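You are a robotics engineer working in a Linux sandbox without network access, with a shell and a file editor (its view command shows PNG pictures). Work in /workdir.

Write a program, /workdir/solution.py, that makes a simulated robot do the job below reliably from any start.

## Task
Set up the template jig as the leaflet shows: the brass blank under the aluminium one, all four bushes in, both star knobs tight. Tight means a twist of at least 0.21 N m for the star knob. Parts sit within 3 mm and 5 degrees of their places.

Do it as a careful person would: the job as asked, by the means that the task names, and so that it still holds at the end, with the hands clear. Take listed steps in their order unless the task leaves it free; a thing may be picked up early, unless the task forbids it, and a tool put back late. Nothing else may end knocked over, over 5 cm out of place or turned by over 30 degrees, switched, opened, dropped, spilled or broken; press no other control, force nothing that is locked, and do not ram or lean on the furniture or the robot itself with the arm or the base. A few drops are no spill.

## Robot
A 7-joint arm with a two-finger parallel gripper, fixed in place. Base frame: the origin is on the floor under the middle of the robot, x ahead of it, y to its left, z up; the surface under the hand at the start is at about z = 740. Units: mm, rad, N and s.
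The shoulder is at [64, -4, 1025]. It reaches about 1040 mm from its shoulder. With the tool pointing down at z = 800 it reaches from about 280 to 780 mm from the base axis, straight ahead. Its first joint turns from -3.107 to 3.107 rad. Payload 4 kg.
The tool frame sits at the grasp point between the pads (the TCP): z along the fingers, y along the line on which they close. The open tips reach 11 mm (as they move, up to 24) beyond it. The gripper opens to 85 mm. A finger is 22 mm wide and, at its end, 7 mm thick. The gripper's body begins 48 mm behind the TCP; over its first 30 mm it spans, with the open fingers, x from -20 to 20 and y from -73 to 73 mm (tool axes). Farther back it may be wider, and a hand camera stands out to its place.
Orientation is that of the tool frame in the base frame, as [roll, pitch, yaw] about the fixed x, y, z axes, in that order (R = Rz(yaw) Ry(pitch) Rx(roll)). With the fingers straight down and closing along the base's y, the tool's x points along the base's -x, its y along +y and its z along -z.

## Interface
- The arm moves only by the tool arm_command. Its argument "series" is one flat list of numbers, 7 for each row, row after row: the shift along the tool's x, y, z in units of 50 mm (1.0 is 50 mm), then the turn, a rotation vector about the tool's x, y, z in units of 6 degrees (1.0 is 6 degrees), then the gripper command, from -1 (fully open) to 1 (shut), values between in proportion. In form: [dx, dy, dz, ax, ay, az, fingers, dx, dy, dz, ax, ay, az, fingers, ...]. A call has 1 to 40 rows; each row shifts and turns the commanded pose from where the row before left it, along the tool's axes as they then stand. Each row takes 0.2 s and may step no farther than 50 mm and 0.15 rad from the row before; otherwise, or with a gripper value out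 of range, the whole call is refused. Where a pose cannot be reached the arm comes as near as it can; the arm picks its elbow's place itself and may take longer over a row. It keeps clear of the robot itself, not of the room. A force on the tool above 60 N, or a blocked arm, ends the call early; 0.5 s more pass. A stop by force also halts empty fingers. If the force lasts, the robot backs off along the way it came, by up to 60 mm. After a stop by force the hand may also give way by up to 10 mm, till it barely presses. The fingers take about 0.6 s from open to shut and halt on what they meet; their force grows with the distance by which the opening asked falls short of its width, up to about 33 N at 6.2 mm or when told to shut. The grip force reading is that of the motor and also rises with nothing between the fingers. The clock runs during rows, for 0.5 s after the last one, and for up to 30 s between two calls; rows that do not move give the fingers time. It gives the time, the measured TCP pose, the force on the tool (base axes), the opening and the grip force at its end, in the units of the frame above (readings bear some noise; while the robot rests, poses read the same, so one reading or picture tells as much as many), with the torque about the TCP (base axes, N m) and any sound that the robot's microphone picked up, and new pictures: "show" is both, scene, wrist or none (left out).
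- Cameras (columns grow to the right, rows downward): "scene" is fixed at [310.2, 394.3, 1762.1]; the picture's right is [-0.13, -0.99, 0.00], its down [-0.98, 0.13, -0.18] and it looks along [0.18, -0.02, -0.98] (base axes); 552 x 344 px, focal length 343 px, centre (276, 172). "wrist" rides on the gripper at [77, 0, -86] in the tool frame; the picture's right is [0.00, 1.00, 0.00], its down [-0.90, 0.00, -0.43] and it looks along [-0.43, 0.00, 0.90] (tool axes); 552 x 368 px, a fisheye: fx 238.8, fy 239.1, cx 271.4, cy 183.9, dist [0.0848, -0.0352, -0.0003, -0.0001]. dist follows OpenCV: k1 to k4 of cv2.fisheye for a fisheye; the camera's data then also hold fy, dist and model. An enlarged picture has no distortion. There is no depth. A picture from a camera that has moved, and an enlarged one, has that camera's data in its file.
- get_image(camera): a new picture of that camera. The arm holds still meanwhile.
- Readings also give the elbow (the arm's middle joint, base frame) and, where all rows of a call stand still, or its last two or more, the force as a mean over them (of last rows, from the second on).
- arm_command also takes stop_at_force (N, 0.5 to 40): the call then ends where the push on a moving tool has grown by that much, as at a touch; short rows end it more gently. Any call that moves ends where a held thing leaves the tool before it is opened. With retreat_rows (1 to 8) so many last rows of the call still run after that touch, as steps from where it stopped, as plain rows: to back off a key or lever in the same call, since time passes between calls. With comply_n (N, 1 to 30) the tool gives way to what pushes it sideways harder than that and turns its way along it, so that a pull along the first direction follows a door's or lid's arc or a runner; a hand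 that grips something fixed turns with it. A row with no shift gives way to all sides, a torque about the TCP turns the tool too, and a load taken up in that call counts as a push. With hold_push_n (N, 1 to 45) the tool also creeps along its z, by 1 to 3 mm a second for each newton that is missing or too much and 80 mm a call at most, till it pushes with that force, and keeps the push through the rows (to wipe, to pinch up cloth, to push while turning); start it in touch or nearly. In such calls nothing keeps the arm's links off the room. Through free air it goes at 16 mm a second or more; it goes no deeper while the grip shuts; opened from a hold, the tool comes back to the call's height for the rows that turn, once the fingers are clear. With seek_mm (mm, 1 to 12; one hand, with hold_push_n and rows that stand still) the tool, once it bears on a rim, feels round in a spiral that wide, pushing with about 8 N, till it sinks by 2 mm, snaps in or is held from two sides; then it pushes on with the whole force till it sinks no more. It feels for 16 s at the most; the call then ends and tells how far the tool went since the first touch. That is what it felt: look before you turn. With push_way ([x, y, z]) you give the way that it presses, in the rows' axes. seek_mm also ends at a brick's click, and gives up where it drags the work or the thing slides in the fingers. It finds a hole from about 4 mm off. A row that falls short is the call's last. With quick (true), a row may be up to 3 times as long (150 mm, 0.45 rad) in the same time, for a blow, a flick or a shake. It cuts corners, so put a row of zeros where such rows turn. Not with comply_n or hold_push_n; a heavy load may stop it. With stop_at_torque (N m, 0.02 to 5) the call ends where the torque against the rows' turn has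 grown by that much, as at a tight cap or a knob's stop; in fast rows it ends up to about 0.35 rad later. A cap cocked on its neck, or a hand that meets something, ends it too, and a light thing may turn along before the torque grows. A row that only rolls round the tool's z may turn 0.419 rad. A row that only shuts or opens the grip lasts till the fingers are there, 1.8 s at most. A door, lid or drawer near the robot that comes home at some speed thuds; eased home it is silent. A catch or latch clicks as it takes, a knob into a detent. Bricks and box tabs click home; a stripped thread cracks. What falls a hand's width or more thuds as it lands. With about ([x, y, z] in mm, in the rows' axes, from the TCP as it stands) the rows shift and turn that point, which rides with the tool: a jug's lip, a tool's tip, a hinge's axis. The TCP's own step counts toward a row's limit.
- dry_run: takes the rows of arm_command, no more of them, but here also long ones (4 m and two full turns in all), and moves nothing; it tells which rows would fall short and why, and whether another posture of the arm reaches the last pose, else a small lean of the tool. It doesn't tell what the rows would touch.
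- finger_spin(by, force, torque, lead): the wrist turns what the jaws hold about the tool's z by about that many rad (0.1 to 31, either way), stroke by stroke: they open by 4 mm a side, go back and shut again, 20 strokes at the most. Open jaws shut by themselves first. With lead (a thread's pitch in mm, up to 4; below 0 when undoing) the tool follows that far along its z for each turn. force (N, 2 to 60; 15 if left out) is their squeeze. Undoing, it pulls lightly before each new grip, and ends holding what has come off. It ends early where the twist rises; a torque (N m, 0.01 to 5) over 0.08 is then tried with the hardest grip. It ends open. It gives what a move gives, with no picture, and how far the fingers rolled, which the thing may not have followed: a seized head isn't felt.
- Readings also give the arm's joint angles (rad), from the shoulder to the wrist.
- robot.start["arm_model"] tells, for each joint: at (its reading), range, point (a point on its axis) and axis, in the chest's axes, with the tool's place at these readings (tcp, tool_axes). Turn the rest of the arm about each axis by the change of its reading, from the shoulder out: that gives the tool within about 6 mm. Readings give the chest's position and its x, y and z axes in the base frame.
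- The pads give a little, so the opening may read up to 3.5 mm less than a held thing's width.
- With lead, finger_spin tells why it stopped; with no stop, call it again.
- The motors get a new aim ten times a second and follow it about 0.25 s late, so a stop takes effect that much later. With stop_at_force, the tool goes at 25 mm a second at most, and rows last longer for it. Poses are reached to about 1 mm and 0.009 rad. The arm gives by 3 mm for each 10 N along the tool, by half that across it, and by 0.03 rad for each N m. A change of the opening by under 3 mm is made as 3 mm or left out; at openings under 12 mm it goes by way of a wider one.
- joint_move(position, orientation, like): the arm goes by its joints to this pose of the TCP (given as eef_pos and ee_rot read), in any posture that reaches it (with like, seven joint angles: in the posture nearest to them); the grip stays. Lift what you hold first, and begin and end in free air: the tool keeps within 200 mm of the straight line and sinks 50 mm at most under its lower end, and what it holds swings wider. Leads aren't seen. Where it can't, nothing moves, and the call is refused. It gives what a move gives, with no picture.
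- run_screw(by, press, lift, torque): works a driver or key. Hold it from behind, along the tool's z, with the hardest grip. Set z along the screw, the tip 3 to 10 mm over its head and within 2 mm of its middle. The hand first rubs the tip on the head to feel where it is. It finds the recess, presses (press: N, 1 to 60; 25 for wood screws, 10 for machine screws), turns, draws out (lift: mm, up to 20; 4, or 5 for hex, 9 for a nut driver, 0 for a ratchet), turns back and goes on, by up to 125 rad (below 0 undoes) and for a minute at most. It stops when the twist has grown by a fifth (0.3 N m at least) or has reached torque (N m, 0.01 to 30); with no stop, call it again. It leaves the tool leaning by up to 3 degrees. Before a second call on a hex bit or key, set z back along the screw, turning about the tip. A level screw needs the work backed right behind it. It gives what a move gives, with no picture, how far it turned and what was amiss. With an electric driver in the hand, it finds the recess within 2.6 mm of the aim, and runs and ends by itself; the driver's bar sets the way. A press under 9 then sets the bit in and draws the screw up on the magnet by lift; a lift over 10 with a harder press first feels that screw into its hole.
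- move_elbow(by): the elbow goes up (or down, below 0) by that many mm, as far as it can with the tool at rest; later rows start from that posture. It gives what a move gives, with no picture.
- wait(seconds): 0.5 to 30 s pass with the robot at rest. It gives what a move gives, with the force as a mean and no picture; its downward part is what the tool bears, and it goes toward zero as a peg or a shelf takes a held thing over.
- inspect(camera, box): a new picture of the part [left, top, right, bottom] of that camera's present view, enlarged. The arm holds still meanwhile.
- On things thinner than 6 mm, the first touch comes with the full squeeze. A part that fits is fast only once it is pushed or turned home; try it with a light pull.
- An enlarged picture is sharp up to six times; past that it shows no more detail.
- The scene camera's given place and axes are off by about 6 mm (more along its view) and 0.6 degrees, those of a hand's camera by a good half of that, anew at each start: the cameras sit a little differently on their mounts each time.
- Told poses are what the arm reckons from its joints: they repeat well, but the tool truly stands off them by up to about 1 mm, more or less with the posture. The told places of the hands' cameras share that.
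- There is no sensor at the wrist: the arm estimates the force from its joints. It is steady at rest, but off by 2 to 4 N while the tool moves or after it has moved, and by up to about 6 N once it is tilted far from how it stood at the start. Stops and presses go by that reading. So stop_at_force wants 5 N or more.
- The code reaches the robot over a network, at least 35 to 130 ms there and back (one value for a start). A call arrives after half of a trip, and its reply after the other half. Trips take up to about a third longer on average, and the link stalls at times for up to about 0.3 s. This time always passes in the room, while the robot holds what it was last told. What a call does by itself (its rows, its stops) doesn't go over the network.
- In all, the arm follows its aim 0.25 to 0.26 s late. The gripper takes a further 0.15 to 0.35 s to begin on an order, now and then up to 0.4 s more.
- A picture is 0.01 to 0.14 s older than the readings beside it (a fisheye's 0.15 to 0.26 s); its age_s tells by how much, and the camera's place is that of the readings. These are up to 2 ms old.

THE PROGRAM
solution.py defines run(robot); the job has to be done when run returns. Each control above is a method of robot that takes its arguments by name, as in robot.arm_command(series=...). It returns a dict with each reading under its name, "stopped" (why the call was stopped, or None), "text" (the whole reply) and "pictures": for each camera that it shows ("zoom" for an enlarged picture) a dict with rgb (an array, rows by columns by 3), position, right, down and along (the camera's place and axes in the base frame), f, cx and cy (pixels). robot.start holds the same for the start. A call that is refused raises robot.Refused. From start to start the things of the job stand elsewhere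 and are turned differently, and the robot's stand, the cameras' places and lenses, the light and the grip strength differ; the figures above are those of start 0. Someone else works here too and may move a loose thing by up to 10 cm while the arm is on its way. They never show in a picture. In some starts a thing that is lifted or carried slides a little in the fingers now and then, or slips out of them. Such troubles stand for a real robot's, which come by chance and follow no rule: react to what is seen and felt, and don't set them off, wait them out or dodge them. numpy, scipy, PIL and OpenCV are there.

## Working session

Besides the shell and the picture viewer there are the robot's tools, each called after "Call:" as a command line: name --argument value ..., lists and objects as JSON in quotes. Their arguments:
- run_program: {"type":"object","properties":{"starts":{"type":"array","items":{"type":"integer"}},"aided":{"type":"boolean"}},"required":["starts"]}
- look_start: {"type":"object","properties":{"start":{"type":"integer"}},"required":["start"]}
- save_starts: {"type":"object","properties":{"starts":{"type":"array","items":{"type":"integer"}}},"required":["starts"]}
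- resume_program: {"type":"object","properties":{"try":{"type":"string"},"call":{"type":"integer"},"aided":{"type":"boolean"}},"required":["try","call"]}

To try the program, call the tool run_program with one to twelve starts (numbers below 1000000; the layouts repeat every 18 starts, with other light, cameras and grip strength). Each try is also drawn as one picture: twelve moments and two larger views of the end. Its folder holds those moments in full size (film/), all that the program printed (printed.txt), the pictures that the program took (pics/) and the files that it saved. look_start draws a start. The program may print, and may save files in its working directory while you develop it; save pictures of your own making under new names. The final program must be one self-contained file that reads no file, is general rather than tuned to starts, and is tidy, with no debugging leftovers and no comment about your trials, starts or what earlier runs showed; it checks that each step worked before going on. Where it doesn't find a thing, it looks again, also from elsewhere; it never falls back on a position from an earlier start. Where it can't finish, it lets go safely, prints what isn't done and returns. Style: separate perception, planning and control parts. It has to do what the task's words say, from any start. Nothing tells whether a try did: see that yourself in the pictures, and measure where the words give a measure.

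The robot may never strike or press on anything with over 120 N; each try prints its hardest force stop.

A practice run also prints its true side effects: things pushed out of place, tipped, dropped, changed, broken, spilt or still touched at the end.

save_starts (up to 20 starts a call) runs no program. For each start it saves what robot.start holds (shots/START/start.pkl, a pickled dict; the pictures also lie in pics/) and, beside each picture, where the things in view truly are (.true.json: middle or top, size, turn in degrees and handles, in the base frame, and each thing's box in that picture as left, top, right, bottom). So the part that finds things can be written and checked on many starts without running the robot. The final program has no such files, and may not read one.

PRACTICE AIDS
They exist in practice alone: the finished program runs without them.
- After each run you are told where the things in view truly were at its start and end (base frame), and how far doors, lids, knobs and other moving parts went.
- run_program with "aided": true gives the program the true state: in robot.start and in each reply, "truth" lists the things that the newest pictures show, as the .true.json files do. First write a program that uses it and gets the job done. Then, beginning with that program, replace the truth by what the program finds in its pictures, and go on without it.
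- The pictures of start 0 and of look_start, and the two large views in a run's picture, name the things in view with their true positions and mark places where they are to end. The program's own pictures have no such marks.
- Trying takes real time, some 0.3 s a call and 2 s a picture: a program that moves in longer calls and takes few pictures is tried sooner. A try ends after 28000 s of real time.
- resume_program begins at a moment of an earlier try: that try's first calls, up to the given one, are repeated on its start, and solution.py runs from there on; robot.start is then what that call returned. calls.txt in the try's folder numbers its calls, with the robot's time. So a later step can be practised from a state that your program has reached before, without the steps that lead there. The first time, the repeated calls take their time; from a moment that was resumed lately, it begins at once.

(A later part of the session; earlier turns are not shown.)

```bash
cd /workdir; cat src/3_planning.py
```

```text
# ======================================================================================== planning

SHOULDER = np.array([60.0, 0.0, 1025.0])
UPPER_ARM, FOREARM, WRIST_TO_TCP = 420.8, 314.4, 309.5
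FINGER_PLAY = (6.0, 3.0)  # the gaps that may be left between each pad and a part, the roomier first
SIGHT = np.array([-np.sin(0.14), 0, np.cos(0.14)])  # in the tool frame: the middle of the camera's free field


def downward(heading, pitch=0.0):
    """Fingers down, with the camera's side toward the heading; a pitch swings the fingers that way."""
    return yawed(heading) @ rolled(np.pi) @ pitched(pitch)


def bearing(points):
    return np.arctan2(points[..., 1] - SHOULDER[1], points[..., 0] - SHOULDER[0])


def lean_of(tools):
    return np.arccos(np.clip(-tools[..., 2, 2], -1, 1))


def strain(tools):
    """How awkward each tool pose is for the arm with its elbow up; infinite where it is out of reach."""
    along = tools[:, :3, 2]
    wrist = tools[:, :3, 3] - WRIST_TO_TCP * along
    span, outward = norm(wrist - SHOULDER, axis=1), bearing(wrist)
    bent = np.arccos(np.clip((span ** 2 + FOREARM ** 2 - UPPER_ARM ** 2) / (2 * span * FOREARM), -1, 1))
    slope = np.arcsin((wrist[:, 2] - SHOULDER[2]) / span) - bent
    forearm = np.stack([np.cos(slope) * np.cos(outward), np.cos(slope) * np.sin(outward), np.sin(slope)], 1)
    hinge = np.cross(forearm, along)
    bend = np.arctan2(norm(hinge, axis=1), (forearm * along).sum(1))
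    hinge /= np.maximum(norm(hinge, axis=1, keepdims=True), 1e-9)
    twist = np.arccos(np.clip(hinge[:, 1] * np.cos(outward) - hinge[:, 0] * np.sin(outward), -1, 1))
    roll = np.arccos(np.clip(-(hinge * tools[:, :3, 1]).sum(1), -1, 1))
    radius = norm((wrist - SHOULDER)[:, :2], axis=1)
    cost = (lean_of(tools) / 0.6) ** 2 + 0.05 * roll
    for value, easy, limit in ((span, 690, 722), (span, 330, 285), (radius, 240, 170), (bend, 1.6, 1.9),
                               (bend, 0.55, 0.3), (twist, 0.9, 1.7), (roll, 1.7, 2.6), (lean_of(tools), 1.0, 1.25)):
        used = np.maximum((value - easy) / (limit - easy), 0)
        cost = cost + np.where(used > 1, np.inf, 2 * used ** 2)
    return cost


@lru_cache(maxsize=None)
def hand_points(opening, play):
    """Points all over the hand in the tool frame, closest together at the fingers."""
    fingers = finger_prisms(opening, play)
    tip = finger_tip(opening)
    points = np.vstack([prism.shell(5) for prism in fingers[:4]] + [prism.shell(14) for prism in fingers[4:]]
                       + [PALM.shell(20)] + [prism.shell(30) for prism in WRIST])
    return points[(points[:, 2] > tip - 13) | (np.abs(points[:, 0]) > 8.9) | (points[:, 2] < tip - 37)]


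class Terrain:
    """How high things stand over the bench, as a map with 1 mm cells."""
    MARGINS = (1, 3, 6)
    WALL = 1e4

    def __init__(self, ground, things):
        self.ground, self.inward = ground, inv(ground.frame)
        heights = np.zeros(ground.walls.shape, np.float32)
        blocks = [(carry(self.inward @ thing.pose, np.vstack([prism.rim(z)[0] for z in (prism.low, prism.high)])))
                  for thing in things for prism in thing.shape.prisms]
        for block in sorted(blocks, key=lambda block: block[:, 2].max()):
            outline = cv2.convexHull(np.rint((block[:, :2] + BenchMap.HALF) * 16).astype(np.int32))
            cv2.fillConvexPoly(heights, outline, float(block[:, 2].max()), shift=4)
        self.heights = heights
        self.layers = [cv2.dilate(heights, disc(margin)) for margin in self.MARGINS]
        self.layers[1] = np.maximum(self.layers[1], ground.clutter)
        self.layers[2] = np.maximum(self.layers[2], ground.clutter)
        for layer in self.layers:
            layer[ground.walls] = self.WALL

    def rises(self, tools, points):
        """For each margin and tool pose: how far the points would have to rise to be clear."""
        local = carry(self.inward @ tools, points)
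        cells = np.clip(np.rint(local[..., :2]).astype(int) + BenchMap.HALF, 0, 2 * BenchMap.HALF)
        return np.array([(layer[cells[..., 1], cells[..., 0]] - local[..., 2]).max(1) for layer in self.layers])

    def bears(self, part):
        """Whether something holds a part up where it was seen."""
        return self.rises(part.pose[None], np.vstack([part.shape.rims[0], part.shape.shell]))[1, 0] > -4

    def costs(self, tools, points, leeway=0.0):
        """The cost of each tool pose, and by how much of the leeway it must stop short to stay clear."""
        costs, short = strain(tools), np.zeros(len(tools))
        reachable = np.flatnonzero(np.isfinite(costs))
        if len(reachable):
            tight, *roomy = np.maximum(self.rises(tools[reachable], points) + 0.8, 0)
            crowding = sum(weight * np.minimum(rise - tight, 4) for weight, rise in zip((0.8, 0.3), roomy))
            lifted = strain(raised(tools[reachable], 60))
            costs[reachable] += np.where((tight > leeway) | np.isinf(lifted), np.inf, 0.15 * tight + crowding)
            short[reachable] = tight
        return costs, short

    def free_spots(self, near, count=3):
        """Roomy, well reached points on the bare table, some way apart."""
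        taken = (self.heights > 0) | (self.ground.clutter > 0) | self.ground.walls | ~self.ground.table
        room = cv2.distanceTransform((~taken).astype(np.uint8), cv2.DIST_L2, 5)[::8, ::8]
        cells = np.argwhere(room > 30)
        spots = carry(self.ground.frame, np.c_[cells[:, ::-1] * 8 - BenchMap.HALF, np.zeros(len(cells))])
        costs = (0.15 * norm(spots - near, axis=1) + 0.6 * np.abs(norm((spots - SHOULDER)[:, :2], axis=1) - 520)
                 - 3 * np.minimum(room[tuple(cells.T)], 70))
        chosen = []
        while len(chosen) < count and np.isfinite(costs).any():
            chosen.append(spots[costs.argmin()])
            costs[norm(spots - chosen[-1], axis=1) < 70] = np.inf
        return chosen


class Ground:
    """A BenchMap in 1 mm cells, with whatever low things the surveyed parts do not account for."""

    def __init__(self, bench, parts):
        def fine(mask):
            return np.kron(mask, np.ones((BenchMap.STEP,) * 2, bool))[:2 * BenchMap.HALF + 1, :2 * BenchMap.HALF + 1]

        self.frame, self.walls = bench.frame, fine(bench.walls)
        table = fine(bench.table).astype(np.uint8)
        for part in parts:
            outline = carry(inv(self.frame) @ part.pose, part.shape.rims[0])[:, :2] + BenchMap.HALF
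            hull = cv2.convexHull(outline.astype(np.int32))
            cv2.fillConvexPoly(table, hull, 1)
            cv2.polylines(table, [hull], True, 1, 30)
        self.table = table > 0
        self.clutter = np.float32(BATTEN_HEIGHT) * ~self.table


@dataclass(frozen=True, eq=False)
class Grasp:
    tool: np.ndarray  # in the part's frame
    width: float
    play: float
    cost: float


@lru_cache(maxsize=None)
def grasps(shape):
    """The ways to hold a shape, the best first. The more of a grip's faces lies well inside the pads, the better."""
    found = []
    leans = np.radians(np.arange(-168, 181, 12) if shape.tilts else np.arange(-48, 49, 12))
    for grip in shape.grips:
        face = np.array(list(product(np.arange(-grip.half_length, grip.half_length + 1), [0],
                                     np.linspace(grip.low - grip.high, grip.high - grip.low, 11) / 2)))
        asides = (0, 3, -3, 6, -6, 9, -9) if grip.half_length < 20 else (0, 7, -7, 14, -14, 21, -21)
        holds = []
        for lean, aside, depth in product(leans, asides, (0.6, 2, 3.5, 5, 6.5, 8.5, 11)):
            tool = downward(0, lean) @ pose((aside, 0, depth - finger_tip(grip.width)))
            x, _, z = carry(inv(tool), face).T
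            inside = np.clip(np.minimum(PAD_HALF - np.abs(x), finger_tip(grip.width) - z) / 4, 0, 1)
            holds.append((tool, inside.sum(), (aside / 15) ** 2 + 0.8 * (lean != 0)))
        fullest = max(cover for _, cover, _ in holds)
        middle = pose((0, 0, (grip.low + grip.high) / 2), (0, 0, grip.heading))
        found += [Grasp(middle @ tool, grip.width, play, grip.cost + 4 * (1 - cover / fullest) + off + 1.5 * snug)
                  for tool, cover, off in holds if cover > 0.12 * fullest
                  for snug, play in enumerate(FINGER_PLAY) if grip.width + 2 * play < FULL_OPENING]
    return sorted(found, key=lambda grasp: grasp.cost)


@dataclass
class Transfer:
    """One pick and place: the part's pose, up to symmetry, before and after, and the grasp that joins them."""
    start: np.ndarray
    goal: np.ndarray
    grasp: Grasp
    cost: float
    short: float         # how far over the goal the fingers may have to let go
    final: bool = False  # whether the goal is its seat; else it is only set down, to be gripped anew

    @property
    def pick(self):
        return self.start @ self.grasp.tool


def best_transfer(terrain, part, goals, leeway, shunned, limit=np.inf):
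    """The cheapest way to take a part to one of some poses, shunning picks like those that have failed."""
    starts = part.pose @ part.shape.symmetries
    turning = 0.1 * np.arccos(np.clip(starts[:, :3, 0] @ goals[:, :3, 0].T, -1, 1))
    best = None
    for grasp in grasps(part.shape):
        if grasp.cost >= limit:
            break
        picks, places = starts @ grasp.tool, goals @ grasp.tool
        if grasp.cost + strain(picks).min() + strain(places).min() >= limit:
            continue
        picking = terrain.costs(picks, hand_points(grasp.width, grasp.play))[0]
        for failed in shunned:
            picking += 3 * ((norm(picks[:, :3, 3] - failed[:3, 3], axis=1) < 12)
                            & (np.abs(picks[:, :3, 1] @ failed[:3, 1]) > 0.9))
        if grasp.cost + picking.min() >= limit:
            continue
        placing, short = terrain.costs(places, hand_points(grasp.width, FINGER_PLAY[1]), leeway)
        totals = grasp.cost + picking[:, None] + placing + turning
        start, goal = np.unravel_index(totals.argmin(), totals.shape)
        if totals[start, goal] < limit:
            limit = totals[start, goal]
            best = Transfer(starts[start], goals[goal], grasp, limit, short[goal])
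    return best


def set_down_poses(terrain, part, tilt):
    rests = [part.shape.rest(tilt) @ symmetry for symmetry in part.shape.symmetries[::part.shape.turns]]
    if tilt:
        rests = [part.shape.rest(tilt) @ yawed(turn) for turn in (0, np.pi / 2) if part.shape.turns == ROUND or not turn]
    return np.array([pose(spot) @ yawed(heading) @ rest for spot in terrain.free_spots(part.middle)
                     for heading in np.arange(12) * np.pi / 6 for rest in rests])


def plan_transfer(terrain, part, goal, shunned):
    """Takes a part to its seat if that goes well; else to a free spot, from where it will go better.

    A part that is toppled is stood up there, one that is upside down is first laid on its side, and
    one that has been set down before (eased) is not set down again merely for comfort.
    """
    shape = part.shape
    direct = best_transfer(terrain, part, goal @ shape.symmetries, shape.drop, shunned, 40)
    if direct:
        direct.final = True
        if part.eased or direct.cost < 8:
            return direct
    tilts = [] if shape is PIN else [0]
    if not direct and (part.tilt > 2 or not tilts):
        tilts += shape.tilts[:1]
    for tilt in tilts:
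        aside = best_transfer(terrain, part, set_down_poses(terrain, part, tilt), 1.5, shunned,
                              direct.cost - 5 if direct else 40)
        if aside:
            return aside
    return direct


def spinning_pose(knob):
    """The tool square over a knob that stands on its stud, with the pads on two lobes each."""
    tools = pose(knob.middle, UP * heading_of(knob.pose)) @ KNOB.symmetries
    tools = raised(tools @ downward(0), KNOB.height / 2 - 13 + finger_tip(KNOB.grips[0].width))
    return tools[np.argmin(strain(tools) + np.abs(wrap(heading_of(tools) - bearing(knob.middle))))]


def viewpoint(terrain, target, distance, way=-UP):
    """A tool pose from which the wrist camera looks at a point, as nearly along the given way as is easy."""
    turns = [bearing(target) + turn for turn in np.radians(np.arange(-135, 136, 22.5))]
    tools = np.array([aimed(target, distance, downward(turn, pitch))
                      for turn in turns for pitch in np.arange(-0.45, 1.1, 0.2)])
    askew = np.arccos(np.clip(tools[:, :3, :3] @ SIGHT @ way, -1, 1))
    costs = terrain.costs(tools, hand_points(FULL_OPENING, 0))[0] + (askew / 0.3) ** 2
    costs[terrain.rises(tools, hand_points(FULL_OPENING, 0))[-1] > -25] = np.inf
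    return tools[costs.argmin()] if np.isfinite(costs).any() else None


def aimed(target, distance, turn):
    """The tool, turned as given, with the camera at a distance from the target and the target in its free field."""
    return pose(target) @ turn @ pose(-distance * SIGHT - WRIST[1].centre * [1, 1, 0] + [0, 0, 86])


def blend(start, end):
    """Poses in easy steps from one to the other, turning the way that keeps the wrist within its range."""
    def split(tool):
        axis = np.cross(-UP, tool[:3, 2])
        lean = axis * lean_of(tool) / max(norm(axis), 1e-9)
        level = pose(turn=-lean) @ tool
        outward = bearing(tool[:3, 3] - WRIST_TO_TCP * tool[:3, 2])
        return np.r_[tool[:3, 3], lean, outward + wrap(heading_of(level) - outward)]

    first, last = split(start), split(end)
    change = last - first
    rows = max(norm(change[:3]) / 35, norm(change[3:6]) / 0.08 + abs(change[6]) / 0.14, 1)
    return [pose(at[:3], at[3:6]) @ downward(at[6]) for at in np.linspace(first, last, int(np.ceil(rows)) + 1)[1:]]


def route(terrain, start, end, points):
    """Poses that lead up from the start, across over all that stands on the bench, and down to the end."""
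    def through(*stops):
        path = np.array([start] + [step for pair in zip((start, *stops), (*stops, end)) for step in blend(*pair)])
        dense = np.concatenate([path[:-1] + share * (path[1:] - path[:-1]) for share in (0, 1 / 3, 2 / 3)] + [path[-1:]])
        lowest = carry(dense, points)[..., 2].min(1) - terrain.ground.frame[2, 3]
        rises = np.maximum(terrain.rises(dense, points)[-1], KNOB.height - lowest)
        open_air = rises < Terrain.WALL / 2
        path[:, 2, 3] = np.maximum(path[:, 2, 3], (dense[:, 2, 3] + rises + 12)[open_air].max(initial=0))
        return np.count_nonzero(~open_air), path

    hub = terrain.ground.frame[:3, 3] * [1, 1, 0] + UP * max(start[2, 3], end[2, 3])
    over_hub = [pose(hub, turn_of(tool)) for tool in (start, end)]
    _, path = min(through(), through(over_hub[0]), through(over_hub[1]), through(*over_hub), key=lambda way: way[0])
    climb = blend(start, path[0]) + [path[0]] if path[0][2, 3] > start[2, 3] + 1 else []
    sink = [path[-1]] + blend(path[-1], end) if path[-1][2, 3] > end[2, 3] + 1 else []
    return climb + list(path[1:]) + sink
```

```bash
cd /workdir; cat src/4_control.py
```

```text
# ========================================================================================= control

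TOUCH = 7.0         # N, at which a guarded move stops
PUSH = 13.0         # N, with which a part is pushed along its chamfers
KNOB_TORQUE = 0.45  # N m; about twice what counts as tight
THREAD_LEAD = 1.25
MOTOR_STEP = np.repeat([1.0, 0.009], 3)  # how finely a pose is reached, in shift and in turn
TABLE_LEVEL = 740.0
ATTEMPTS = 10
SURVEY_SPOTS = ((-240, -110), (0, -110), (240, -110), (240, 150), (0, 150), (-240, 150))  # in the base's frame


class Arm:
    """The robot's controls, in terms of poses. Rows are steps from the commanded pose, the aim."""

    def __init__(self, robot):
        self.robot, self.reading, self.fingers = robot, robot.start, -1.0
        self.aim = self.pose
        self.lens = robot.start['pictures']['wrist']
        self.mount = inv(self.pose) @ camera_pose(self.lens)

    @property
    def pose(self):
        return pose(self.reading['eef_pos'], Rotation.from_euler('xyz', self.reading['ee_rot']).as_rotvec())

    @property
    def opening(self):
        return self.reading['opening']

    def follow(self, poses, still=0, **options):
        """Runs a row to each pose, then some that stand still. Tells why the arm stopped early, if it did."""
        poses = list(poses)
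        while poses or still:
            path, poses = [self.aim, *poses[:36]], poses[36:]
            steps = [inv(before) @ after for before, after in zip(path, path[1:])]
            rows = [[*step[:3, 3] / 50, *np.degrees(turn_of(step)) / 6, self.fingers] for step in steps]
            if not poses:
                rows, still = rows + [[0] * 6 + [self.fingers]] * still, 0
            self.reading = self.robot.arm_command(series=np.ravel(rows).tolist(), **options)
            self.aim = self.pose if self.reading['stopped'] else path[-1]
            if self.reading['stopped']:
                return self.reading['stopped']
        return None

    def go(self, goal):
        return self.follow(blend(self.aim, goal), still=2)

    def settle(self, within):
        """In free air: makes up for a drift of the aim, till the tool is within so many of the motors' steps of it."""
        goal = self.aim
        for _ in range(4):
            drift = inv(goal) @ self.pose
            steps = np.r_[drift[:3, 3], turn_of(drift)] / MOTOR_STEP
            if np.abs(steps).max() < within:
                return True
            made_up = (steps - np.clip(steps / 4, -0.25, 0.25)) * (np.abs(steps) > 0.55) * MOTOR_STEP
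            self.aim = goal @ pose(made_up[:3], made_up[3:])
            if self.go(goal):
                break
        return False

    def lower(self, depth, force=TOUCH):
        """Goes straight down, or up for a depth below nought, and stops at a touch."""
        start, count = self.aim, max(1, int(np.ceil(abs(depth) / 4)))
        return self.follow([raised(start, -depth * (i + 1) / count) for i in range(count)], 1, stop_at_force=force)

    def lift(self, height):
        return self.lower(-height, 2 * PUSH)

    def seek(self, radius):
        """Feels round for the hole that the held part has just missed."""
        self.follow([], 3, hold_push_n=10, seek_mm=radius, push_way=(-UP @ self.aim[:3, :3]).tolist())
        self.aim = self.pose

    def spin(self):
        """Turns the knob between the fingers some turns on. Tells whether it has come tight."""
        self.reading = self.robot.finger_spin(by=31, lead=THREAD_LEAD, torque=KNOB_TORQUE, force=20)
        self.aim = self.pose
        return 'twist' in (self.reading['stopped'] or '')

    def aim_fingers(self, opening):
        """Sets the opening that the next move takes on its way."""
        self.fingers = float(np.clip(1 - 2 * opening / FULL_OPENING, -1, 1))

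    def grip(self, opening):
        self.aim_fingers(opening)
        self.follow([], still=1)

    def unwind(self, goal):
        """Goes to a pose in free air, and into the plain posture with the elbow up."""
        outward = bearing(goal[:3, 3])
        plain = [outward, 0.5, 0, 1.5, 0, 1.1, wrap(outward - heading_of(goal))]
        self.reading = self.robot.joint_move(position=goal[:3, 3].tolist(), like=[float(angle) for angle in plain],
                                             orientation=Rotation.from_matrix(goal[:3, :3]).as_euler('xyz').tolist())
        self.aim = self.pose if self.reading['stopped'] else goal
        self.follow([], still=2)

    def view(self, picture):
        return View(picture, self.pose, self.mount, [hand_at(self.pose, self.opening)])

    def look(self):
        return self.view(self.robot.get_image(camera='wrist')['pictures']['wrist'])

    def zoom(self, points, margin=0.0):
        """An enlarged picture of some points and so many mm round them."""
        seen = carry(inv(self.pose @ self.mount), points)
        pixels, size = lens(self.lens, seen), np.array(self.lens['rgb'].shape[1::-1])
        half = np.ptp(pixels, axis=0).max() / 2 + margin * self.lens['f'] / norm(seen, axis=1).mean()
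        half = np.clip(half, 32, size.min() / 2)
        middle = np.clip((pixels.min(0) + pixels.max(0)) / 2, half, size - half)
        box = [int(edge) for edge in (*(middle - half), *(middle + half))]
        return self.view(self.robot.inspect(camera='wrist', box=box)['pictures']['zoom'])

    def scene(self):
        picture = self.robot.get_image(camera='scene')['pictures']['scene']
        return View(picture, camera_pose(picture), np.eye(4))


class Job:
    """What is known of the bench, and the steps of the job."""

    def __init__(self, robot):
        self.arm = Arm(robot)
        self.base = self.bench = self.ground = None
        self.held, self.transfer = None, None  # the part in the fingers, in the tool's frame, and its plan
        self.lost = {}                         # where a missing part of each shape was last known to be
        self.loose, self.fixtures, self.seated, self.tight, self.shunned = [], [], {}, set(), []

    # ---------------------------------------------------------------------------- getting about

    def things(self, without=None):
        return [thing for thing in (self.base, *self.fixtures, *self.seated.values(), *self.loose)
                if thing is not without]

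    def terrain(self, without=None):
        return Terrain(self.ground, self.things(without))

    def travel(self, goal):
        arm = self.arm
        points = hand_points(round(arm.opening), 0)
        if self.held:
            points = np.vstack([points, carry(self.held.pose, self.held.shape.shell)])
        stopped = arm.follow(route(self.terrain(), arm.aim, goal, points), still=2)
        arrived = not stopped and arm.settle(1.3)
        self.check_hold()
        if not arrived:
            raise Setback(f'a move fell short ({stopped})')

    def check_hold(self):
        if self.held and self.arm.opening < self.transfer.grasp.width - 6:
            shape = self.held.shape
            self.lost[shape], self.held = carry(self.arm.pose, self.held.middle), None
            raise Setback(f'the {shape.name} slipped out of the fingers')

    def regain_posture(self):
        """Rises over the base, and there undoes whatever twist the arm has got into."""
        home = pose(self.base.middle + UP * 190) @ downward(bearing(self.base.middle))
        self.arm.follow(blend(self.arm.aim, pose(home[:3, 3], turn_of(self.arm.aim))))
        self.arm.unwind(home)

    # ------------------------------------------------------------------------ looking at the bench

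    def find_base(self):
        arm = self.arm
        outward = bearing(arm.pose[:3, 3])
        for swing in (None, 0.0, 0.6, -0.6):
            if swing is not None:  # draw the arm out of the scene camera's way
                arm.unwind(pose(SHOULDER + carry(yawed(outward + swing), [300, 0, 50])) @ downward(outward + swing))
            view = arm.scene()
            guess = propose(view, BASE, 0, np.r_[SHOULDER[:2], TABLE_LEVEL], 800, 1, step=3.0)[0]
            if guess.score < 0.45:
                continue
            facing = yawed(bearing(guess.middle) - np.pi / 2)
            guess.pose = guess.nearest(facing)
            above = aimed(guess.middle, 390, pose(turn=turn_of(guess.pose)) @ downward(np.pi / 2))
            arm.follow(blend(arm.aim, pose(above[:3, 3], turn_of(arm.aim))))
            arm.unwind(above)
            view = arm.look()
            guess = propose(view, BASE, 0, guess.pose[:3, 3], 60, 1)[0]
            if guess.score > 0.55:
                guess.pose = guess.nearest(facing)
                self.base = refine([view], guess, [6, 6, 6, 0.002, 0.002, 0.05], 4, passes=(3, 2, 1))
                return view
        raise Unfinished('the base is nowhere to be seen')

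    def calibrate(self):
        """Looks at the base from all sides, to learn how the camera sits on the hand, and where the walls are."""
        arm = self.arm
        wide, close = [self.find_base()], []
        level = pose(turn=turn_of(self.base.pose))
        for heading, pitch, distance, along in ((0.5, 0.6, 390, 0), (0.5, 0.2, 260, 0), (0, 0.05, 200, 40),
                                                (0, 0.65, 230, 0), (0.5, 0.7, 200, 0), (1, 0.05, 200, -40),
                                                (1, 0.55, 230, 0)):
            target = carry(self.base.pose, [along, 0, 16])
            if arm.follow(blend(arm.aim, aimed(target, distance, level @ downward(heading * np.pi, pitch))), still=3):
                raise Unfinished('the arm cannot move freely over the base')
            if distance > 300:
                wide.append(arm.look())
            else:
                close.append(arm.zoom(self.base.outline, 10))
        arm.mount, self.base = calibrate(close, self.base)
        if not self.base.seen:
            raise Unfinished('the views of the base do not agree')
        self.bench = BenchMap(self.base.pose)
        for view in wide:
            view.mount = arm.mount
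            self.bench.add(view)
        self.ground = Ground(self.bench, [])

    def overlook(self, spot, distance, radius):
        """An enlarged picture of the table round a spot, or None where the arm cannot look there."""
        tool = viewpoint(self.terrain(), spot, distance)
        if tool is None:
            return None
        self.arm.aim_fingers(FULL_OPENING)
        self.travel(tool)
        return self.arm.zoom(spot[None], radius)

    def survey(self):
        """Finds the parts as they are laid out round the base."""
        sightings = []
        for x, y in SURVEY_SPOTS:
            spot = carry(self.base.pose, [x, y, 0])
            view = self.overlook(spot, 340, 180)
            if view:
                self.bench.add(view)
                for shape in {HOLDER, THUMB_NUT, *(seat.shape for seat in SEATS)} - {PIN}:
                    sightings += detect(view, shape, spot + UP * BATTEN_HEIGHT * (shape in PLATES), 190)
        for thing in distinct(sightings, [self.base]):
            (self.fixtures if thing.shape in (HOLDER, THUMB_NUT) else self.loose).append(thing)
        for holder in [thing for thing in self.fixtures if thing.shape is HOLDER][:1]:
            self.loose += [Thing(PIN, holder.pose @ pose((side * SOCKET_X, 0, 4)), holder.score) for side in SIDES]
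        self.fixtures += [Thing(BATTENS, raised(part.pose, -BATTEN_HEIGHT)) for part in self.loose
                          if part.shape in PLATES]
        self.ground = Ground(self.bench, self.loose)

    def levels(self, spot, radius):
        """The heights of the flat tops round a spot on which a stray part may rest."""
        tops = {thing.pose[2, 3] + thing.shape.prisms[0].high for thing in self.things()
                if thing.shape.radius > 30 and norm((thing.middle - spot)[:2]) < thing.shape.radius + 1.5 * radius}
        levels = [self.base.pose[2, 3]]
        for top in sorted(tops | {levels[0] + BATTEN_HEIGHT}):
            if top > levels[-1] + 5:
                levels.append(top)
        return levels

    def confirm(self, guess):
        """A thing's whole pose, from two close views."""
        views = []
        for side in SIDES:
            way = carry(yawed(bearing(guess.middle)) @ rolled(0.55 * side), -UP)
            tool = viewpoint(self.terrain(), guess.middle, 175 + guess.shape.radius, way)
            if tool is not None:
                self.arm.aim_fingers(FULL_OPENING)
                self.travel(tool)
                views.append(self.arm.zoom(guess.outline, 20))
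        return refine(views, guess, ANYHOW, 8, self.things())

    def search(self, shape):
        """Looks for a part in any attitude: round where it was last known, then all over the bench."""
        near = self.lost.pop(shape, self.base.middle)
        spots = [carry(self.base.pose, [x, y, 0]) for x, y in product((-300, -100, 100, 300), (-160, 20, 200))]
        spots.sort(key=lambda spot: norm(spot - near))
        for spot in [np.r_[near[:2], self.base.pose[2, 3]], *spots]:
            view = self.overlook(spot, 270, 140)
            if not view:
                continue
            guesses = [thing for level in self.levels(spot, 140) for tilt in (0, *shape.tilts)
                       for thing in detect(view, shape, np.r_[spot[:2], level], 140, tilt, 4, self.things(), UNSURE)]
            for guess in distinct(guesses, self.things())[:2]:
                part = self.confirm(guess)
                if part.seen and distinct([part], self.things()) and self.terrain().bears(part):
                    self.loose.append(part)
                    return

    # -------------------------------------------------------------------------------- moving a part

    def choose(self, shape):
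        """The loose part of a shape that is nearest to the base; first looks for any that is missing."""
        def known():
            return sorted((part for part in self.loose if part.shape is shape), key=lambda part: -part.score)

        needed = sum(seat.shape is shape and seat not in self.seated for seat in SEATS)
        if len(known()) < needed:
            self.search(shape)
        if not known():
            raise Unfinished(f'no {shape.name} is to be found')
        return min(known()[:needed], key=lambda part: norm(part.middle - self.base.middle))

    def plan(self, part, goal):
        transfer = plan_transfer(self.terrain(part), part, goal, self.shunned)
        if transfer is None:
            raise Unfinished(f'the {part.shape.name} lies where the hand cannot take it')
        return transfer

    def sight(self, part, transfer):
        """Makes sure of a part's place from just before it."""
        grasp = transfer.grasp
        lookout = transfer.pick @ pose((0, 0, -45 - part.shape.radius / 2))
        points = hand_points(grasp.width, grasp.play)
        self.arm.aim_fingers(grasp.width + 2 * grasp.play)
        self.travel(raised(lookout, np.clip(self.terrain().rises(lookout[None], points)[0, 0] + 10, 0, 40)))
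        seen = refine([self.arm.zoom(part.outline, 15)], part, ON_LEVEL, 8, self.things(part))
        if not seen.seen:
            self.loose.remove(part)
            self.lost[part.shape] = part.middle
            raise Setback(f'the {part.shape.name} is not where it was seen')
        part.pose = seen.pose

    def reach_down(self, tool, opening):
        """Brings the open fingers down to a pose, gently. Tells whether they got there."""
        arm = self.arm
        lowest = carry(tool, hand_points(round(opening), 0))[:, 2].min() - self.base.pose[2, 3]
        height = max(KNOB.height + 6 - lowest, 28)
        arm.aim_fingers(opening)
        self.travel(raised(tool, height))
        arm.lower(height)
        return arm.pose[2, 3] - tool[2, 3] < 2.5

    def pick(self, part, transfer):
        arm, grasp = self.arm, transfer.grasp
        opening = grasp.width + 2 * grasp.play
        if self.reach_down(transfer.pick, opening):
            arm.grip(0)
            if abs(arm.opening - grasp.width) < 3.5:
                in_tool = inv(arm.pose) @ transfer.start
                in_tool[1, 3] = inv(grasp.tool)[1, 3]  # the jaws centre what they take
                self.loose.remove(part)
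                self.held, self.transfer = Thing(part.shape, in_tool), transfer
                arm.lift(20)
                self.check_hold()
                return
            arm.grip(opening)
        self.shunned.append(transfer.pick)
        arm.lift(30)
        raise Setback(f'the fingers did not close on the {part.shape.name}')

    def line_up(self, goal, height, guide):
        """Hovers at a height over a goal and looks at the held part and at what is to guide it.

        Gives the tool's pose that would have the part at its goal, and that goal as it was seen.
        """
        arm, shape = self.arm, self.held.shape
        self.travel(raised(goal, height) @ inv(self.held.pose))
        outline = np.vstack([carry(at, shape.rims[0]) for at in (goal, arm.pose @ self.held.pose)])
        view = arm.zoom(outline, 30 if shape.radius < 30 else 15)
        seen = in_fingers(view, self.held)
        if seen.score > 0.4:
            self.held = seen
        if guide:
            others = [Thing(shape, arm.pose @ self.held.pose), *self.things(guide)]
            shown = refine([view], guide, [0.5, 0.5, 0.1, 0.0005, 0.0005, 0.003], 2, others)
            if shown.score > 0.25:
                goal = shown.pose @ inv(guide.pose) @ goal
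        return goal @ inv(self.held.pose), goal

    def place(self, goal, short, guide=None):
        """Puts the held part at its goal, or within `short` over it, lets go and rises. Gives it as expected."""
        arm, shape = self.arm, self.held.shape
        entry = max(self.terrain().rises(goal[None], np.vstack([shape.rims[0], shape.shell]))[0, 0], 0)
        fitted = entry > 6  # whether it has to be threaded into or onto something
        slack = min(short + 2.5, entry - 3) if fitted else 4
        for attempt in range(4):
            tool, seen = self.line_up(goal, entry + 16, guide)
            arm.go(raised(tool, entry + 4))
            arm.settle(0.65 if fitted else 1.3)
            arm.lower(entry + 5.5, PUSH if fitted and shape not in PLATES else TOUCH)
            self.check_hold()
            if fitted and arm.pose[2, 3] - tool[2, 3] > slack and (attempt or shape not in PLATES):
                arm.seek(2 + attempt)
                self.check_hold()
            if arm.pose[2, 3] - tool[2, 3] <= slack:
                arm.grip(self.transfer.grasp.width + 2 * FINGER_PLAY[1])
                self.held = None
                arm.lift(25)
                return Thing(shape, seen)
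            arm.lift(tool[2, 3] + entry + 10 - arm.pose[2, 3])
            self.check_hold()
        raise Setback(f'the {shape.name} does not go down')

    def look_back(self, expected):
        """Backs away from a part that has just been let go, and finds how it stands."""
        arm = self.arm
        arm.aim_fingers(min(arm.opening + 20, FULL_OPENING))
        arm.go(raised(arm.aim, 20) @ pose((0, 0, -15)))
        view = arm.zoom(expected.outline, 20)
        part = refine([view], expected, [1, 1, 2, 0.02, 0.02, 0.08], 4, self.things())
        if part.seen and fits(part, expected.pose):
            part = refine([view], expected, ON_LEVEL, 3, self.things())
        else:
            part = self.confirm(part if part.seen else expected)
        if not part.seen:
            self.lost[part.shape] = expected.middle
            raise Setback(f'the {part.shape.name} did not stay where it was put')
        self.loose.append(part)
        return part

    def put_back(self):
        self.shunned.append(self.transfer.pick)
        self.look_back(self.place(self.transfer.start, 0))

    def target(self, seat):
        """Where a seat truly is, and the thing that it is part of: the bushes go by the template."""
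        if seat.shape in (SMALL_BUSH, LARGE_BUSH):
            under = next(under for under in SEATS if under.shape is TEMPLATE)
            return self.seated[under].pose @ inv(under.pose) @ seat.pose, self.seated[under]
        return self.base.pose @ seat.pose, self.base

    def fill(self, seat):
        """Brings a part to a seat."""
        goal, guide = self.target(seat)
        self.shunned = []
        for _ in range(ATTEMPTS):
            try:
                if self.held:
                    self.put_back()
                part = self.choose(seat.shape)
                if not fits(part, goal):
                    self.sight(part, self.plan(part, goal))
                    transfer = self.plan(part, goal)
                    self.pick(part, transfer)
                    part = self.look_back(self.place(transfer.goal, transfer.short, guide if transfer.final else None))
                    part.eased = not transfer.final
                if fits(part, goal):
                    self.loose.remove(part)
                    at = np.r_[part.middle[:2], goal[2, 3]]
                    self.seated[seat] = Thing(seat.shape, pose(at, UP * heading_of(part.nearest(goal))))
                    return
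            except Setback as setback:
                print(f'Trying again: {setback}.')
        raise Unfinished(f'the {seat.shape.name} would not go into its place')

    # ------------------------------------------------------------------------------------ the job

    def tighten(self, seat):
        """Spins a knob down its stud until it is tight, and sees that it has come down on the clamp."""
        arm = self.arm
        down = raised(self.base.pose @ seat.pose, -KNOB_TRAVEL)
        for _ in range(3):
            tool = spinning_pose(self.seated[seat])
            twisted = self.reach_down(tool, 44) and any(arm.spin() for _ in range(4))
            arm.grip(44)
            arm.lift(25)
            knob = self.knob_at(down)
            self.regain_posture()
            if knob.seen:
                self.seated[seat] = knob
                if twisted and fits(knob, down):
                    self.tight.add(seat)
                    return
        raise Unfinished('a star knob does not come tight')

    def knob_at(self, down):
        """A knob on its stud, at whatever height and turn it stands."""
        arm = self.arm
        arm.aim_fingers(FULL_OPENING)
        arm.go(raised(arm.aim, 30))
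        view = arm.zoom(carry(down, KNOB.rims[0]), 25)
        tries = [Thing(KNOB, raised(down @ yawed(turn), rise))
                 for rise in (0, KNOB_TRAVEL / 2, KNOB_TRAVEL) for turn in np.arange(6) * np.pi / 18]
        others = [thing for thing in self.things() if thing.shape is not KNOB]
        return max((refine([view], knob, [0.5, 0.5, 2, 0.005, 0.005, 0.1], 2, others) for knob in tries),
                   key=lambda knob: knob.score)

    def assemble(self):
        self.calibrate()
        self.survey()
        for seat in SEATS:
            self.fill(seat)
            if seat.shape is KNOB:
                self.tighten(seat)

    def withdraw(self):
        """Puts down what is held, and takes the hand clear."""
        arm = self.arm
        if self.held:
            try:
                self.put_back()
            except Setback:
                arm.lower(60)
        self.held = None
        arm.grip(min(arm.opening + 10, FULL_OPENING))
        arm.lift(max(TABLE_LEVEL + 180 - arm.pose[2, 3], 1))

    def undone(self):
        return ([f'{seat.shape.name} not in place' for seat in SEATS if seat not in self.seated]
                + ['star knob not tight' for seat in SEATS if seat.shape is KNOB and seat not in self.tight])


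def run(robot):
    job = Job(robot)
    try:
        job.assemble()
    except (Unfinished, Setback, robot.Refused) as trouble:
        print(f'Stopping: {trouble}.')
    job.withdraw()
    print('Not done: ' + '; '.join(job.undone()) if job.undone() else 'The jig is set up and both knobs are tight.')
```

```bash
cd /workdir; cat src/2_perception.py
```

```text
# ====================================================================================== perception

ON_LEVEL = np.array([6, 6, 0.3, 0.002, 0.002, 0.1])  # how far off a thing may be that stands on a known level
UNSURE = np.array([6, 6, 3, 0.05, 0.05, 0.15])
ANYHOW = np.array([6, 6, 5, 0.2, 0.2, 0.2])
FINE = (1.2, 0.7, 0.4, 0.25)  # the distances, in mm, within which edges are matched, pass by pass


def camera_pose(picture):
    axes = np.stack([picture['right'], picture['down'], picture['along']], 1)
    return pose(picture['position'], turn_of(axes))


def lens(picture, points):
    """The pixels at which points of the camera's frame appear."""
    depth = np.maximum(points[..., 2:], 1.0)
    slope = points[..., :2] / depth
    if 'dist' in picture:
        spread = np.maximum(norm(slope, axis=-1, keepdims=True), 1e-9)
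        angle = np.arctan(spread)
        slope = slope / spread * angle * np.polyval([*picture['dist'][::-1], 1], angle ** 2)
    return slope * [picture['f'], picture.get('fy', picture['f'])] + [picture['cx'], picture['cy']]


def sample(image, pixels):
    pixels = pixels.astype(np.float32)
    return cv2.remap(image, pixels[..., 0], pixels[..., 1], cv2.INTER_LINEAR)


def tint(rgb):
    """Redness and blueness on a log scale, where a colour cast is a mere offset."""
    red, green, blue = np.moveaxis(np.log(rgb + 8.0), -1, 0)
    return np.stack([red - green, blue - green], -1)


class EdgeMap:
    """The edges of an image: their energy, and their direction as a doubled angle, which ignores polarity."""

    def __init__(self, rgb, valid=None):
        image = cv2.GaussianBlur(np.sqrt(rgb.astype(np.float32) + 10), (0, 0), 0.8)
        across, down = (cv2.Sobel(image, cv2.CV_32F, *order, scale=1 / 8) for order in ((1, 0), (0, 1)))
        self.tensor = np.stack([(across ** 2 - down ** 2).sum(2), (2 * across * down).sum(2),
                                (across ** 2 + down ** 2).sum(2)], -1)
        if valid is not None:
            self.tensor *= cv2.erode(valid.astype(np.uint8), np.ones((7, 7), np.uint8))[..., None]
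        energy = self.tensor[..., 2]
        self.grain = 5 * float(np.median(energy[energy > 0])) + 1e-3 if energy.any() else 1.0
        around = (energy + cv2.GaussianBlur(energy, (0, 0), 2)) / 2 + self.grain
        self.field = self.tensor[..., :2] / around[..., None]


def doubled(normals):
    return np.stack([normals[:, 0] ** 2 - normals[:, 1] ** 2, 2 * normals[:, 0] * normals[:, 1]], 1)


class View:
    """A picture, with the pose of what carries the camera and the camera's mount on that."""

    def __init__(self, picture, carrier, mount, blockers=()):
        self.picture, self.carrier, self.mount, self.blockers = picture, carrier, mount, list(blockers)
        self.rgb = picture['rgb']

    @property
    def camera(self):
        return self.carrier @ self.mount

    @property
    def eye(self):
        return self.camera[:3, 3]

    @cached_property
    def edge_map(self):
        return EdgeMap(self.rgb)

    def project(self, points):
        return lens(self.picture, carry(inv(self.camera), points))

    def scale(self, point):
        """Pixels to the mm at a point."""
        return self.picture['f'] / max(carry(inv(self.camera), point)[2], 50)

    def shows(self, points, others=()):
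        pixels = self.project(points)
        shown = np.all((pixels > 3) & (pixels < np.array(self.rgb.shape[1::-1]) - 4), axis=1)
        for thing in (*self.blockers, *others):
            shown[shown] = ~thing.hides(points[shown], self.eye)
        return shown

    def from_above(self, frame, half, step):
        """The picture laid on a frame's xy plane, with y along the rows; and where that is valid."""
        line = np.arange(-half, half + step / 2, step)
        grid = carry(frame, np.stack(np.broadcast_arrays(line[None, :], line[:, None], 0.0), -1).reshape(-1, 3))
        grid = grid.reshape(len(line), len(line), 3)
        blur = 0.35 * step * self.scale(frame[:3, 3])
        image = sample(cv2.GaussianBlur(self.rgb, (0, 0), blur) if blur > 0.6 else self.rgb, self.project(grid))
        coarse = grid[::4, ::4]
        valid = self.shows(coarse.reshape(-1, 3)).reshape(coarse.shape[:2]).astype(np.uint8)
        valid = cv2.erode(np.kron(valid, np.ones((4, 4), np.uint8)), np.ones((7, 7), np.uint8))
        return image, valid[:len(line), :len(line)] > 0

    def tint_of(self, thing):
        bulk = thing.shape.prisms[0]
        outline = self.project(carry(thing.pose, np.vstack([bulk.rim(z)[0] for z in (bulk.low, bulk.high)])))
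        inside = np.zeros(self.rgb.shape[:2], np.uint8)
        cv2.fillConvexPoly(inside, cv2.convexHull(np.clip(outline, -5000, 5000).astype(np.int32)), 1)
        return np.median(tint(self.rgb[inside > 0]), axis=0) if inside.any() else np.full(2, np.nan)

    @cached_property
    def table_tint(self):
        """The table is the bluest of the large areas in view."""
        tints = tint(cv2.blur(self.rgb, (5, 5))[::4, ::4]).reshape(-1, 2)
        blueness = tints[:, 1] - tints[:, 0]
        return np.median(tints[np.abs(blueness - np.percentile(blueness, 85)) < 0.05], axis=0)


class Trace:
    """The edges of a thing that a view should show."""

    def __init__(self, view, thing, others=()):
        points, tangents = thing.shape.edges(carry(inv(thing.pose), view.eye))
        shown = view.shows(carry(thing.pose, points), others)
        self.view, self.points, self.tangents = view, points[shown], tangents[shown]
        self.share = shown.mean()
        self.scale = view.scale(thing.middle)
        self.worth = max(thing.shape.radius, thing.shape.height) / 2  # so many independent points; neighbours err alike

    def pixels(self, seen_at):
        """The edge points' pixels, with the thing at a pose in the camera's frame."""
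        return lens(self.view.picture, carry(seen_at, self.points))

    def normals(self, seen_at):
        way = lens(self.view.picture, carry(seen_at, self.points + 0.01 * self.tangents)) - self.pixels(seen_at)
        return way[:, ::-1] * [-1, 1] / np.maximum(norm(way, axis=1, keepdims=True), 1e-9)

    def best_shift(self, seen_at, reach):
        """The shift in the picture, of so many mm at the most, that lays the edges best on the picture's."""
        step = max(1.0, reach * self.scale / 20)
        line = np.arange(-20, 21) * step
        shifts = np.stack(np.meshgrid(line, line), -1).reshape(-1, 2)
        shifts = shifts[norm(shifts, axis=1) <= reach * self.scale]
        field = cv2.GaussianBlur(self.view.edge_map.field, (0, 0), max(0.7 * step, 0.3 * self.scale))
        found = sample(field, self.pixels(seen_at)[:, None] + shifts)
        return shifts[np.argmax(np.einsum('psk,pk->s', found, doubled(self.normals(seen_at))))]

    def match(self, seen_at, within):
        """For each edge point: how far along its normal the picture's edge lies, and how surely."""
        width = max(within * self.scale, 0.9)
        offsets = np.arange(-np.ceil(5 * width), np.ceil(5 * width) + 1) / 2
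        normals, edges = self.normals(seen_at), self.view.edge_map
        line = self.pixels(seen_at)[:, None] + offsets[:, None] * normals[:, None]
        sideways = normals[:, None, ::-1] * [-1, 1] * min(0.3 * self.scale, 2)
        tensor = sum(sample(edges.tensor, line + side * sideways) for side in (-1, 0, 1)) / 3
        lined_up = np.einsum('pok,pk->po', tensor[..., :2], doubled(normals))
        strength = cv2.GaussianBlur(np.sqrt(np.maximum(2 * lined_up - tensor[..., 2], 0)), (5, 1), 1.0)
        before, here, after = strength[:, :-2], strength[:, 1:-1], strength[:, 2:]
        places = offsets[1:-1] + 0.25 * (before - after) / np.minimum(before - 2 * here + after, -1e-9)
        peaks = (here >= before) & (here > after)
        merit = peaks * here / (here + np.sqrt(edges.grain)) * np.exp(-0.5 * (places / width) ** 2)
        best = (np.arange(len(merit)), merit.argmax(1))
        return np.where(peaks, places, 0)[best], merit[best]


def align(traces, seen_at, spread, reach=0.0, passes=FINE):
    """Finds the numbers that lay the traces on their pictures, and the score there.

    seen_at(numbers, trace) gives the traced thing's pose in the camera's frame. The numbers are
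    expected within about `spread` of nought, and the edges within `reach` of where they are drawn.
    """
    traces = [trace for trace in traces if len(trace.points) >= 12]
    numbers = np.zeros(len(spread))
    if not traces:
        return numbers, 0.0

    def improve(findings):
        stiffness, pull = np.eye(len(spread)), -numbers / spread
        for trace, (offsets, weights) in zip(traces, findings):
            pixels, normals = trace.pixels(seen_at(numbers, trace)), trace.normals(seen_at(numbers, trace))
            slopes = np.stack([((trace.pixels(seen_at(numbers + nudge, trace)) - pixels) * normals).sum(1)
                               for nudge in np.diag(spread) / 100], 1) * 100
            weights = weights * trace.worth / max(len(offsets), 60) / max(0.12 * trace.scale, 0.4) ** 2
            stiffness += slopes.T @ (slopes * weights[:, None])
            pull += slopes.T @ (offsets * weights)
        return numbers + spread * np.linalg.solve(stiffness, pull)

    if reach:
        drawn = [seen_at(numbers, trace) for trace in traces]
        numbers = improve([(trace.normals(at) @ trace.best_shift(at, reach), np.ones(len(trace.points)))
                           for trace, at in zip(traces, drawn)])
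    for within in np.repeat(passes, 2):
        numbers = improve([trace.match(seen_at(numbers, trace), within) for trace in traces])
    merits = [trace.match(seen_at(numbers, trace), 0.35)[1].mean() * min(1, 2.5 * trace.share) for trace in traces]
    return numbers, float(np.mean(merits))


def refine(views, thing, spread=ON_LEVEL, reach=0.0, others=(), axes=np.eye(4), passes=FINE):
    """The thing where the views show it. The spread is along and about the given axes, through its middle."""
    pivot = pose(thing.middle, turn_of(axes))
    numbers, score = align([Trace(view, thing, others) for view in views],
                           lambda by, trace: inv(trace.view.camera) @ nudged(thing.pose, by, pivot),
                           np.asarray(spread, float), reach, passes)
    return Thing(thing.shape, nudged(thing.pose, numbers, pivot), score)


@lru_cache(maxsize=None)
def stencils(shape, tilt, step):
    """For each heading of a resting shape: its pose, and its edges from above for matching with an EdgeMap."""
    rest = shape.rest(tilt)
    points, tangents = shape.edges(carry(inv(rest), UP * 1e5))
    heights = carry(rest, points)[:, 2]
    level = carry(rest, shape.prisms[0].centre)[2]
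    if tilt in (0, 180):
        level = max(level + shape.prisms[0].half[2], heights.max() if tilt else 0)
        near = np.abs(heights - level) < 2 if tilt == 0 else heights > 0.5
        points, tangents = points[near], tangents[near]
    extent = norm(carry(rest, points)[:, :2], axis=1).max()
    turns = shape.turns if tilt in (0, 180) else 1 + shape.flips * (shape.turns > 1)
    count = 1 if turns == ROUND else int(np.ceil(2 * np.pi / turns * extent / (2.5 * step)))
    half = int(extent / step) + 2
    made = []
    for heading in np.arange(count) * 2 * np.pi / turns / count:
        turned = yawed(heading) @ rest
        ways = (tangents @ turned[:3, :3].T)[:, :2]
        cells = np.rint(carry(turned, points)[:, :2] / step).astype(int) + half
        stencil = np.zeros((2 * half + 1, 2 * half + 1, 2), np.float32)
        np.add.at(stencil, (cells[:, 1], cells[:, 0]), -doubled(ways) / len(points))
        made.append((turned, stencil))
    return level, half * step, made


def propose(view, shape, tilt, spot, radius, count, step=None):
    """The likeliest places of a shape that rests at the spot's height, within a square round the spot."""
    step = step or (1.0 if shape.radius < 40 else 2.0)
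    level, margin, made = stencils(shape, tilt, step)
    radius = np.ceil(radius / step) * step
    field = EdgeMap(*view.from_above(pose(spot + UP * level), radius + margin, step)).field
    scores = np.array([cv2.matchTemplate(field, stencil, cv2.TM_CCORR) for _, stencil in made])
    best, found = scores.max(0), []
    for _ in range(count):
        row, column = np.unravel_index(best.argmax(), best.shape)
        place = pose(spot + [column * step - radius, row * step - radius, 0])
        found.append(Thing(shape, place @ made[scores[:, row, column].argmax()][0], float(best[row, column])))
        cv2.circle(best, (int(column), int(row)), int(shape.prisms[0].half[:2].min() / step), -1.0, -1)
    return found


def has_colour(view, thing):
    """Whether a thing's colour, measured against the table's, suits its shape."""
    red, blue = view.tint_of(thing) - view.table_tint
    return {None: True,
            'wood': red > 0.2 and blue < -0.22 and red > -0.62 * blue,
            'brass': blue < -0.35 and red < -0.62 * blue,
            'red': red > 0.55 and red > -1.8 * blue,
            'grey': red < 0.35 and -0.35 < blue < 0.2,
            'blue': blue > 0.12}[thing.shape.colour]


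def detect(view, shape, spot, radius, tilt=0, count=4, others=(), spread=ON_LEVEL):
    """The things of a shape that a view shows resting at the spot's height, round the spot."""
    guesses = [guess for guess in propose(view, shape, tilt, spot, radius, count)
               if guess.score > 0.2 and has_colour(view, guess)]
    found = [refine([view], guess, spread, 3 + 2 * bool(tilt), others) for guess in guesses]
    return [thing for thing in found if thing.seen]


def in_fingers(view, expected):
    """A held part, given in the tool's frame, where it shows. It may have slid down, or been knocked askew."""
    thing = Thing(expected.shape, view.carrier @ expected.pose)
    across = view.carrier[:3, 1]
    jaws = pose(thing.middle, UP * np.arctan2(-across[0], across[1]))

    def fit(slide, pitch, spread, reach, doubt):
        start = Thing(thing.shape, nudged(thing.pose, [0, 0, -slide, 0, np.radians(pitch), 0], jaws))
        found = refine([view], start, spread, reach, axes=jaws)
        return found.score - doubt, found

    findings = [fit(0, 0, [0.6, 0.6, 0.5, 0.003, 0.005, 0.003], 2, 0)]
    findings += [fit(slide, 0, [0.4, 0.6, 2, 0.003, 0.005, 0.003], 2, 0.03) for slide in np.arange(2, 22, 2.5)]
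    if max(merit for merit, _ in findings) < 0.6:
        findings += [fit(slide, pitch, [5, 0.6, 5, 0.01, 0.1, 0.01], 10, 0.08)
                     for slide in (0, 6) for pitch in (0, 6, -6, 14, -14, 25, -25)]
    _, best = max(findings, key=lambda finding: finding[0])
    return Thing(expected.shape, inv(view.carrier) @ best.pose, best.score)


def fits(part, goal):
    """Whether a part stands at a goal, with some margin to what the job allows."""
    error = inv(goal) @ part.nearest(goal)
    shift = part.middle - carry(goal, UP * part.shape.height / 2)
    turn = turn_of(error)[:2 if part.shape.turns > 2 else 3]  # round parts and knobs may stand turned anyhow
    return norm(shift[:2]) < 2 and abs(shift[2]) < 2.2 and norm(turn) < np.radians(4.5)


def overlap(first, second):
    """Whether two sightings claim the same room."""
    def reaches_into(one, other):
        bulk = other.shape.prisms[0]
        inside = carry(inv(other.pose) @ one.pose, one.shape.prisms[0].centre) - bulk.centre
        return bulk.distance(inside[:2]) < 3 and abs(inside[2]) < bulk.half[2] + 3
    return reaches_into(first, second) or reaches_into(second, first)


def distinct(sightings, known=()):
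    """The best sighting of each thing, leaving out what is known already.

    Glare bleaches brass, but nothing tints aluminium: a blank that looks yellow in any view is the brass one.
    """
    kept = []
    for thing in sorted(sightings, key=lambda thing: -thing.score - 0.2 * (thing.shape is BRASS_BLANK)):
        if not any(overlap(thing, other) for other in (*known, *kept)):
            kept.append(thing)
    return kept


def calibrate(views, base):
    """The wrist camera's true mount and the base's pose, from views of the base from many sides."""
    mount = views[0].mount
    loose = np.array([6, 6, 6, 0.008, 0.008, 0.02])
    seen = {view: inv(view.camera) @ refine([view], base, loose, 14, passes=(3, 2, *FINE)).pose for view in views}
    spread = np.array([8, 8, 8, 0.002, 0.002, 0.03, 4, 4, 4, 0.01, 0.01, 0.01])

    def placed(by):
        return base.pose @ pose(by[:3], by[3:6]), mount @ pose(by[6:9], by[9:])

    def misfit(by):
        at, mounted = placed(by)
        errors = [inv(at) @ view.carrier @ mounted @ seen[view] for view in views]
        return np.concatenate([np.r_[error[:3, 3], 100 * turn_of(error)] for error in errors] + [by / spread / 3])

    start = least_squares(misfit, np.zeros(12), loss='soft_l1', f_scale=0.5, x_scale=spread).x

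    def seen_at(by, trace):
        at, mounted = placed(start + by)
        return inv(trace.view.carrier @ mounted) @ at

    numbers, score = align([Trace(view, base) for view in views], seen_at, spread, passes=(1.0, 0.7, 0.5))
    at, mounted = placed(start + numbers)
    return mounted, Thing(BASE, pose(at[:3, 3], UP * heading_of(at)), score)


def disc(radius):
    return cv2.getStructuringElement(cv2.MORPH_ELLIPSE, (2 * radius + 1, 2 * radius + 1))


def grown(mask, cells):
    return cv2.distanceTransform((~mask).astype(np.uint8), cv2.DIST_L2, 5) <= cells


class BenchMap:
    """Where bare table has been seen, on a grid in the base's frame; y points away from the robot."""
    HALF, STEP = 640, 2

    def __init__(self, frame):
        self.frame = frame
        self.bare = np.zeros((2 * self.HALF // self.STEP + 1,) * 2, bool)

    def add(self, view):
        image, valid = view.from_above(self.frame, self.HALF, self.STEP)
        off = tint(cv2.blur(image, (3, 3))) - view.table_tint
        self.bare |= valid & (np.abs(off[..., 1] - off[..., 0]) < 0.095)

    @property
    def table(self):
        """The one connected stretch of bare table."""
        solid = cv2.morphologyEx(self.bare.astype(np.uint8), cv2.MORPH_OPEN, disc(2))
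        _, labels, stats, _ = cv2.connectedComponentsWithStats(solid)
        return labels == 1 + np.argmax(stats[1:, cv2.CC_STAT_AREA])

    @property
    def walls(self):
        """All that is too broad to be a part and may be tall: the walls, the leaflets, and what is unseen."""
        table = self.table
        low = ~grown(~grown(table, 55 / self.STEP), 55 / self.STEP) | table
        before_table = (np.cumsum(low, axis=0) == 0) & low.any(0)
        return grown(grown(~(low | before_table), 16 / self.STEP) & ~(table | before_table), 6 / self.STEP)
```

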